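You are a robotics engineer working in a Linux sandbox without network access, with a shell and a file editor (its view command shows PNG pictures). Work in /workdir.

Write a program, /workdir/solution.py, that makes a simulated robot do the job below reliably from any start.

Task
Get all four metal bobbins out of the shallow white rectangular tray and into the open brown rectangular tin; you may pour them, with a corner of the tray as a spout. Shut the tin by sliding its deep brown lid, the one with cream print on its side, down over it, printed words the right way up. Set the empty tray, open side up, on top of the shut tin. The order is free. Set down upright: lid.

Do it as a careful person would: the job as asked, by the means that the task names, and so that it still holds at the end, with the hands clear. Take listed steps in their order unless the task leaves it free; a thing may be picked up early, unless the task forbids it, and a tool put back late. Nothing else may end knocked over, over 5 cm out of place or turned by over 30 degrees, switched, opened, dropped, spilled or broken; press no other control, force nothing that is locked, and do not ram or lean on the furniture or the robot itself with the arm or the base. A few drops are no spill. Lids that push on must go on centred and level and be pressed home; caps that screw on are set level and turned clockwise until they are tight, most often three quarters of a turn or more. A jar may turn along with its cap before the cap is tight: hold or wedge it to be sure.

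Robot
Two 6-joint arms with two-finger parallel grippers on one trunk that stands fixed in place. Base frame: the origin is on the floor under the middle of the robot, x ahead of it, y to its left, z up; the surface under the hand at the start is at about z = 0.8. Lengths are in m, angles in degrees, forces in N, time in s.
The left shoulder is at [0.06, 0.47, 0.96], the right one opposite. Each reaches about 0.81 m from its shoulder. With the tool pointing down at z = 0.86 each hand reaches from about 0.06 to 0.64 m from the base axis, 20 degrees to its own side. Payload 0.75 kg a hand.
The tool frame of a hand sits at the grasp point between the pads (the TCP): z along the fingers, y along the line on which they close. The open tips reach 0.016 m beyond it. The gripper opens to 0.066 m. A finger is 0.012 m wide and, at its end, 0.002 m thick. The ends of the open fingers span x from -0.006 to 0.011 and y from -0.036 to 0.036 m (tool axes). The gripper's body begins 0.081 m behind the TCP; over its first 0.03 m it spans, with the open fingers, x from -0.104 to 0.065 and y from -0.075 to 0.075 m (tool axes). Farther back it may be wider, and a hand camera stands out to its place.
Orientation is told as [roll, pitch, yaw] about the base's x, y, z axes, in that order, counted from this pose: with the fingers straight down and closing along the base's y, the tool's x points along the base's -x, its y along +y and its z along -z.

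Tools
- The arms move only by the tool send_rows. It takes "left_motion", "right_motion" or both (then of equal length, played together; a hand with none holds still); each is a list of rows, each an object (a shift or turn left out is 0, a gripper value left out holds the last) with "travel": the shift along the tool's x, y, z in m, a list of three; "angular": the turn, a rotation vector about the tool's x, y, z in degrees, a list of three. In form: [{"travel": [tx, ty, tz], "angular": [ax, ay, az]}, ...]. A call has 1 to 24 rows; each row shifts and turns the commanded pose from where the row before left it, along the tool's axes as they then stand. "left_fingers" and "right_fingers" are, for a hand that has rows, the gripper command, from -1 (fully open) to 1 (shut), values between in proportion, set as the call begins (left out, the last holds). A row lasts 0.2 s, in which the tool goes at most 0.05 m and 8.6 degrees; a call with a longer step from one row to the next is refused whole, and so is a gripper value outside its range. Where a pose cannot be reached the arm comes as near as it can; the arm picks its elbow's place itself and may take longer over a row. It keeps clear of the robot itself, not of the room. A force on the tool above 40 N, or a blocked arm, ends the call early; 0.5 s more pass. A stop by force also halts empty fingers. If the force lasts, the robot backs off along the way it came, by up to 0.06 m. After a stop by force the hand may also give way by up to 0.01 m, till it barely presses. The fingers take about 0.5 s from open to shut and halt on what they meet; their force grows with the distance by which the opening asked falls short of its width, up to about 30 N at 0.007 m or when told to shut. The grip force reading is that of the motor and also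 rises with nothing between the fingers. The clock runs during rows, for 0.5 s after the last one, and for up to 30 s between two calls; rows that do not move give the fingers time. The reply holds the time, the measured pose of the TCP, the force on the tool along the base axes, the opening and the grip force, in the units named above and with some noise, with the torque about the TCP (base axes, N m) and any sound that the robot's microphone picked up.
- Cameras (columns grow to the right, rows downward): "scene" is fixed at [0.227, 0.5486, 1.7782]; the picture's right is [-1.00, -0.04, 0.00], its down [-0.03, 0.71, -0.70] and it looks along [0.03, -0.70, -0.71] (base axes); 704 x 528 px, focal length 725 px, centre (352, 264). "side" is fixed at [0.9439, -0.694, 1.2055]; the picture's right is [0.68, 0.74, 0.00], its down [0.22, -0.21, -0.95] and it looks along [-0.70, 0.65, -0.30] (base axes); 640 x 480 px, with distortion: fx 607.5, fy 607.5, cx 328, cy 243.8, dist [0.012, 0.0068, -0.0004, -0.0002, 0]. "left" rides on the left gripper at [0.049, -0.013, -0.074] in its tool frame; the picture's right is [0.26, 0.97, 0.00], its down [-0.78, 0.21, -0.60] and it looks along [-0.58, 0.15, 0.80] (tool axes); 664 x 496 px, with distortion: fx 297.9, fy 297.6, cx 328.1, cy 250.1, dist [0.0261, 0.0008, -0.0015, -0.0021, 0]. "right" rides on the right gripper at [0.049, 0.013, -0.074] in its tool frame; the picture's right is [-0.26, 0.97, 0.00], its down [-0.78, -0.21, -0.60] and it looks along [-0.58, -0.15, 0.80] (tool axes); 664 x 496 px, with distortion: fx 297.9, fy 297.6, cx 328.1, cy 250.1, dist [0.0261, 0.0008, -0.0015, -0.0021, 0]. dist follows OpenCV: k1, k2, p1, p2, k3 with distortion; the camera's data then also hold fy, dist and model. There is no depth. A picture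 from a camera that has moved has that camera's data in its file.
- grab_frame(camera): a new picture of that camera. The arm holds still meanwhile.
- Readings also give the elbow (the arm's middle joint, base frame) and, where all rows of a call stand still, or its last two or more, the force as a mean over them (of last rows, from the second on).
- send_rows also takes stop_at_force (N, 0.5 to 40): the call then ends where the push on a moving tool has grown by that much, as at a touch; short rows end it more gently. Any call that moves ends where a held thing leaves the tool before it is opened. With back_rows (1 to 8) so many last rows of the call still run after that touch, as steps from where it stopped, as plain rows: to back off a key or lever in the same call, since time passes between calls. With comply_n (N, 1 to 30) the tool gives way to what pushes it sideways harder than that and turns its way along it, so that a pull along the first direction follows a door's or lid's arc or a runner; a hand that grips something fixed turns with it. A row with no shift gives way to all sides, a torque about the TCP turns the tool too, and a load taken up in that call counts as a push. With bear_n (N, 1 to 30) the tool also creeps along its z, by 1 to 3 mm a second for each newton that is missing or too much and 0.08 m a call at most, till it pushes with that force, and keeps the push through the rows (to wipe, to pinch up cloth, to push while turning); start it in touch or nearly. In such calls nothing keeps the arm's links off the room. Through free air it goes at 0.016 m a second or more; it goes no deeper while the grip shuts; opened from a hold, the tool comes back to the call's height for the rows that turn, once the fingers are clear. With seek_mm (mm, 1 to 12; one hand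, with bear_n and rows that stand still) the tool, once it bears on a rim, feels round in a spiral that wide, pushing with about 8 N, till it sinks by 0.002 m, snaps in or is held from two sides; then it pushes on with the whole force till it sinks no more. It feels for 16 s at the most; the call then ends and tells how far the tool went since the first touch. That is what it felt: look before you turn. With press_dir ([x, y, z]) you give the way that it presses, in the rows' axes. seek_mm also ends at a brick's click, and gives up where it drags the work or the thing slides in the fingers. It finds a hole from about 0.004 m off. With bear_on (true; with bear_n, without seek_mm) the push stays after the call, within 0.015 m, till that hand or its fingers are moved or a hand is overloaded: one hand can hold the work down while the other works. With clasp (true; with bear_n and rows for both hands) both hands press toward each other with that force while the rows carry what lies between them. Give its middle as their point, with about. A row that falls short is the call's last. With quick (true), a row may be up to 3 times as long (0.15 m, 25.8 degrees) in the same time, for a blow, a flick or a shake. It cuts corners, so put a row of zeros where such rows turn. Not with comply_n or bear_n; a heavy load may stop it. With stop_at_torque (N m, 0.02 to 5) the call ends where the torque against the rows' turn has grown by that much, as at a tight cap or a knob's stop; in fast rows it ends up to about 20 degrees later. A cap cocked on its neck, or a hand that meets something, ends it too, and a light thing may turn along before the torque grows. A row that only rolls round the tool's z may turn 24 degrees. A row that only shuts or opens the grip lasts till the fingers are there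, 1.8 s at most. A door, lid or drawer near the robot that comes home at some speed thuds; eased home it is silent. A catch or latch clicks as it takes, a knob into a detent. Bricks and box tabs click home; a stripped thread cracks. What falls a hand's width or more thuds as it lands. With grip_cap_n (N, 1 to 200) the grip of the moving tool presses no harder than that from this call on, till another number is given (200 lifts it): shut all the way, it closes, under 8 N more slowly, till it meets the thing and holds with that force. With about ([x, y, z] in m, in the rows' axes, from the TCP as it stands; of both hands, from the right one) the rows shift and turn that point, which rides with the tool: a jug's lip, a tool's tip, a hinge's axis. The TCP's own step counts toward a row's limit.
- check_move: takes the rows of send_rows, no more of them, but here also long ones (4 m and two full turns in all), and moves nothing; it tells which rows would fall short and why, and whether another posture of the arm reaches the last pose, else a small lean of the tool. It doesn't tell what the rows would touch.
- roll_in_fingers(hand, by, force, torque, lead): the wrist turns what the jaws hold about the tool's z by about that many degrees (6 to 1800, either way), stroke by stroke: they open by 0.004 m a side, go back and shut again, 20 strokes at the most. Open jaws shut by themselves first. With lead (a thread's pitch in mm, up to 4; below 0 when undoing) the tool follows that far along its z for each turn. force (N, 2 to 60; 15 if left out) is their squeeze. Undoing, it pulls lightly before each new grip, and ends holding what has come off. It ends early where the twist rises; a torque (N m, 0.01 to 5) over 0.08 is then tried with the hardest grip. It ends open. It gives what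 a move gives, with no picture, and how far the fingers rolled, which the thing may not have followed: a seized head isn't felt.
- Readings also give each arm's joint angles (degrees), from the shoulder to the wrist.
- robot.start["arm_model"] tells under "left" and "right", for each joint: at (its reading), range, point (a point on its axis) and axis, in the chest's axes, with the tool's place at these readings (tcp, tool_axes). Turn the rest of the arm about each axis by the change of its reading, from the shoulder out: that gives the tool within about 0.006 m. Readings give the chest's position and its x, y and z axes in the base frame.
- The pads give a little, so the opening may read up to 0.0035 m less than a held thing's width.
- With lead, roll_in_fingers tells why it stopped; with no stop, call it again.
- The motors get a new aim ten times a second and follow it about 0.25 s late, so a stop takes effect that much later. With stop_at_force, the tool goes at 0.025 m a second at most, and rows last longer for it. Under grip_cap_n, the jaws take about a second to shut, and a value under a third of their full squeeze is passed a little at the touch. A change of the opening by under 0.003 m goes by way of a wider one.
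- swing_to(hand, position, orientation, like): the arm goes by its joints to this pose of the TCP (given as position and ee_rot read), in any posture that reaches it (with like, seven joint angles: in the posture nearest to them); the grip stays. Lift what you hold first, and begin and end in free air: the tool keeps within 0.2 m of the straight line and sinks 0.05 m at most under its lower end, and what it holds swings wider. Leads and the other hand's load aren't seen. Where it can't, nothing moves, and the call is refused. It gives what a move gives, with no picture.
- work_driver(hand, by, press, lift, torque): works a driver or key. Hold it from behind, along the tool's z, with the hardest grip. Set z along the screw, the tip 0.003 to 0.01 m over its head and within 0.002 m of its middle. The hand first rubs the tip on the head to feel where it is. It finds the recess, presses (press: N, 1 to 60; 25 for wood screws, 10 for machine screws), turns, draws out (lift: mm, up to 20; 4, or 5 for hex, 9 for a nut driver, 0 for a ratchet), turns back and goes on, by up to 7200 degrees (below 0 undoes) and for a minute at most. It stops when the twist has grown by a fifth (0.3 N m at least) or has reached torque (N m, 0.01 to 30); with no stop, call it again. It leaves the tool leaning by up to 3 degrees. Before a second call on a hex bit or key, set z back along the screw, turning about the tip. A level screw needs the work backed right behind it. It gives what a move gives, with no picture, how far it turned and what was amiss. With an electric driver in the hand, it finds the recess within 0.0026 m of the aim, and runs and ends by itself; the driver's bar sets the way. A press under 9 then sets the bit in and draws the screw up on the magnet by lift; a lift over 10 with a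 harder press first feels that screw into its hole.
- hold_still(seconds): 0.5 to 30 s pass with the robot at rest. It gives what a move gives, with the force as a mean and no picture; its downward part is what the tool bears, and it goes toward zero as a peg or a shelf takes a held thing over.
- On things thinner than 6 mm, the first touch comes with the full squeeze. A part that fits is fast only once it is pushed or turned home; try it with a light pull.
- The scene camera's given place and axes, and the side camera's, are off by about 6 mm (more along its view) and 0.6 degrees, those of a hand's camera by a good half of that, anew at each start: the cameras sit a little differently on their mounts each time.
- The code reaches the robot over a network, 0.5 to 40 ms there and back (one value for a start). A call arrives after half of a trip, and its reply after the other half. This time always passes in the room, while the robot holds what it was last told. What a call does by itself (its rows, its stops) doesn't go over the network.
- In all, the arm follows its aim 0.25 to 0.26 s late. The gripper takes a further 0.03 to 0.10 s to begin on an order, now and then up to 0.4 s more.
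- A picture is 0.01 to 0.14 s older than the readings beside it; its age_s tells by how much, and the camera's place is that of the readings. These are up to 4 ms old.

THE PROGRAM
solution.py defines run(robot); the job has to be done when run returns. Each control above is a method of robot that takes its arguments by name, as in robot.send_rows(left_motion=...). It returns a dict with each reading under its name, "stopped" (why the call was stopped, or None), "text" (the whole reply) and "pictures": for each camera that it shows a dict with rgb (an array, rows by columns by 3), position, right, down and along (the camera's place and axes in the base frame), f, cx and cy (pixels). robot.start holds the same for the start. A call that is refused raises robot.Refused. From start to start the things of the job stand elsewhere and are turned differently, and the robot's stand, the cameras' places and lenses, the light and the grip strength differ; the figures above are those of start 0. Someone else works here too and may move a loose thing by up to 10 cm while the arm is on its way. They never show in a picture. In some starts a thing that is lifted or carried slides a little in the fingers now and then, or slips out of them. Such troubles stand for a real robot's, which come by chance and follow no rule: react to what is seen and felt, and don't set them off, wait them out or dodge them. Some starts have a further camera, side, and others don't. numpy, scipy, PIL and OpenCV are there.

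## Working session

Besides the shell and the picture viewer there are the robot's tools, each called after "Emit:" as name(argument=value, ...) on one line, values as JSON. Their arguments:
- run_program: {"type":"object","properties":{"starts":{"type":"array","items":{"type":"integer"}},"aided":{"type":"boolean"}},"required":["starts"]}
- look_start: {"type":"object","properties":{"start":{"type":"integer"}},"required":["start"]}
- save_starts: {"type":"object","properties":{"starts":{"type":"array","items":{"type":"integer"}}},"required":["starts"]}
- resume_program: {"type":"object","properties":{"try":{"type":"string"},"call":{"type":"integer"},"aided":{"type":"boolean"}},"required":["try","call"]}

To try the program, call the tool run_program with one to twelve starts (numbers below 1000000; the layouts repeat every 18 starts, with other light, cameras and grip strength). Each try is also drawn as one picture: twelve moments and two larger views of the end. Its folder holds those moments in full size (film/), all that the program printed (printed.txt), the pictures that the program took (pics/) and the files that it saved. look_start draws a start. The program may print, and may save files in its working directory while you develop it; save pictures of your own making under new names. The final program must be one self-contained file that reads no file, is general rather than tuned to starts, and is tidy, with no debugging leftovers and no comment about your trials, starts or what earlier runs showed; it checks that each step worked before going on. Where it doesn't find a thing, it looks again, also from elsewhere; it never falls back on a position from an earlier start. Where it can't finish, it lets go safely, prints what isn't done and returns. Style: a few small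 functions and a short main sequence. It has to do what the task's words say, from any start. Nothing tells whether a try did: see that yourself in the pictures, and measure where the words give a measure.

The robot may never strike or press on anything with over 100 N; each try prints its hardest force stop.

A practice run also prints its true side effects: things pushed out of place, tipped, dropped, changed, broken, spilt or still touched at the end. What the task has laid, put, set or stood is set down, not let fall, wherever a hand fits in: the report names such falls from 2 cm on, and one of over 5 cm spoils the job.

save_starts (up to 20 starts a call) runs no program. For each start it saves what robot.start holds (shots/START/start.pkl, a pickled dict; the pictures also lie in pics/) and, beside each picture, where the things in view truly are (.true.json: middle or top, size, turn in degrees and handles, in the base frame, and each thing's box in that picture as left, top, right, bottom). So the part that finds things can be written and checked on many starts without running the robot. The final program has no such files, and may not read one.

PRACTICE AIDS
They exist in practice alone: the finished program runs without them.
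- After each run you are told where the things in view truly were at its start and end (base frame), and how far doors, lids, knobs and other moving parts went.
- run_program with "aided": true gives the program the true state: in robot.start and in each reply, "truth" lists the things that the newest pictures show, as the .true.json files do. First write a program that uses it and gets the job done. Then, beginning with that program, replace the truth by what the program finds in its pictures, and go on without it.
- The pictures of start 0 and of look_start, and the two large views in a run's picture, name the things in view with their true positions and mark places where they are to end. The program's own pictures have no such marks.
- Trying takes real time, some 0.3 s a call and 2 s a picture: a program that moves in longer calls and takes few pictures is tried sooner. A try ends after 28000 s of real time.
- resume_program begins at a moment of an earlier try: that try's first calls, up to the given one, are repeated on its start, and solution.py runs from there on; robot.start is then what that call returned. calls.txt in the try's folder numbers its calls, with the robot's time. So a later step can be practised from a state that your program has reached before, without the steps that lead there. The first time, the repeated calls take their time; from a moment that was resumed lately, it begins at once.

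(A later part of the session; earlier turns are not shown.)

View /tmp/intin_062.png

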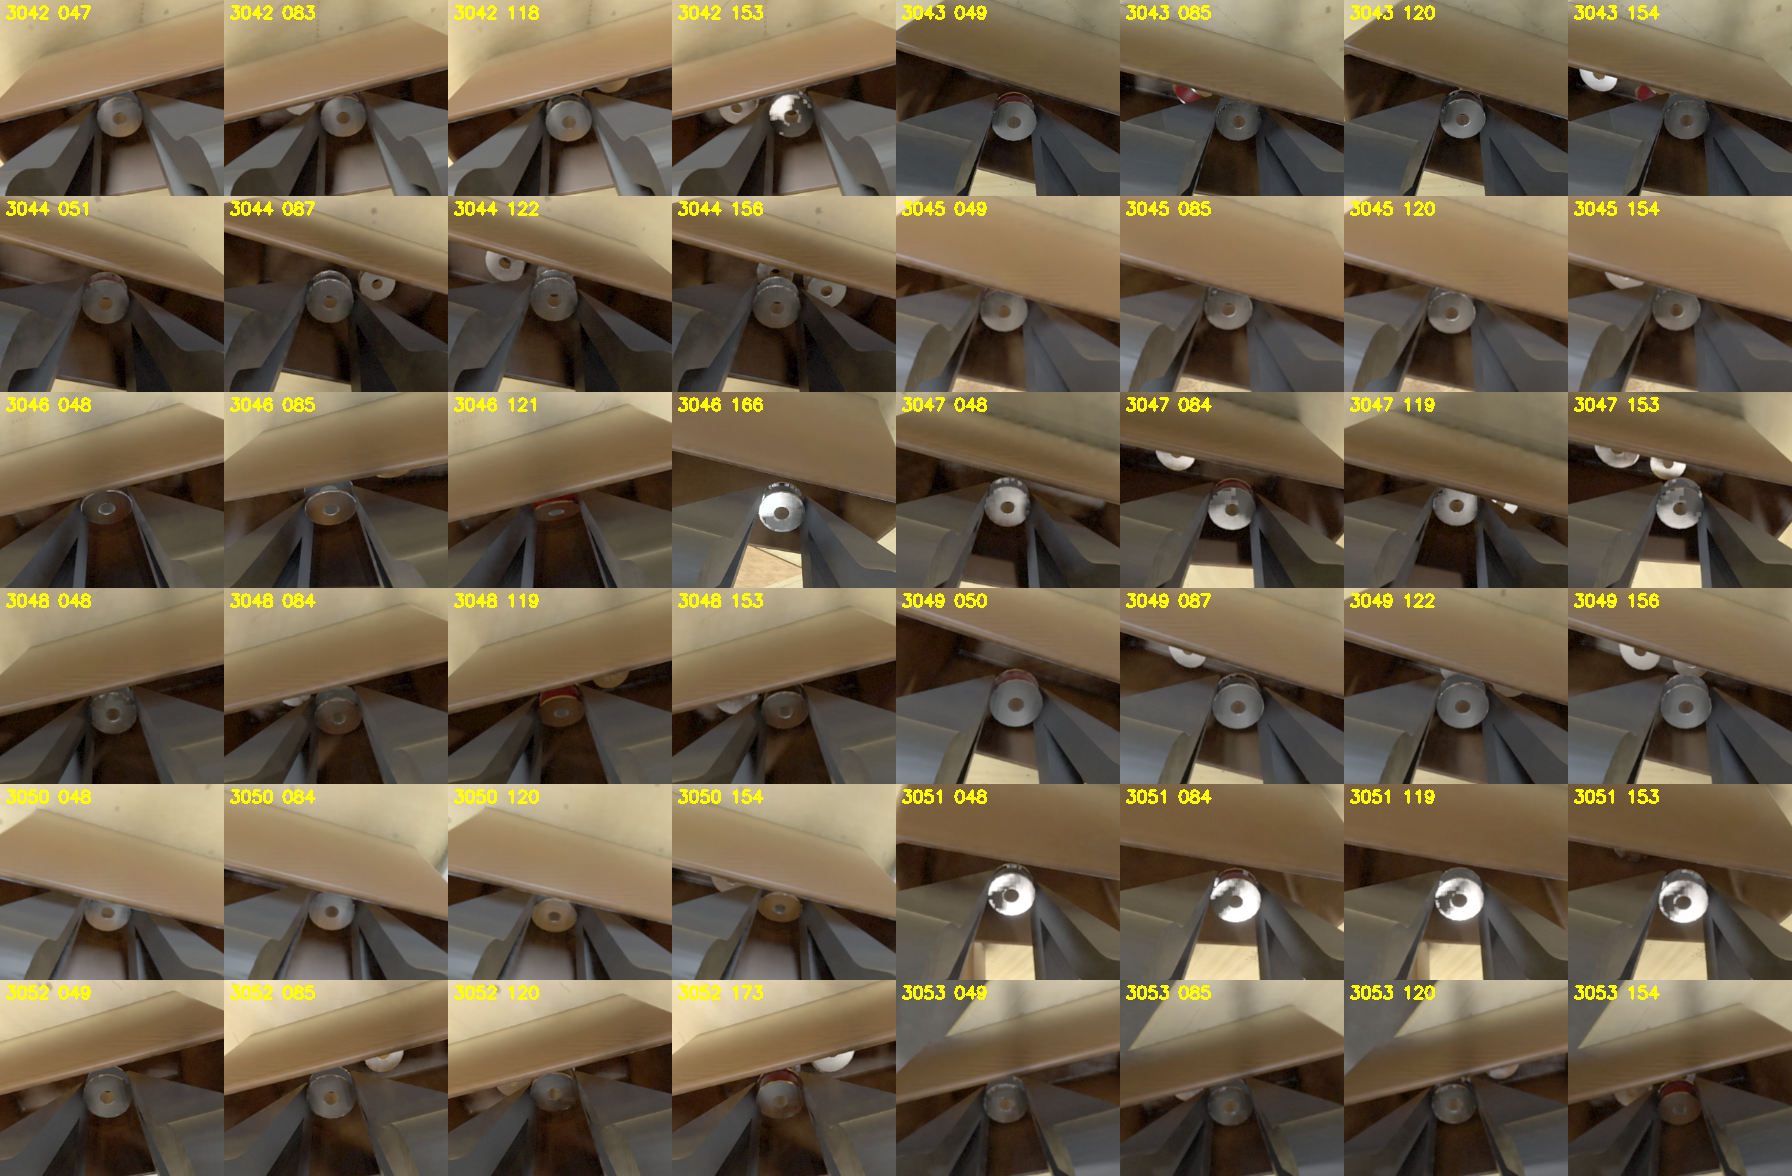

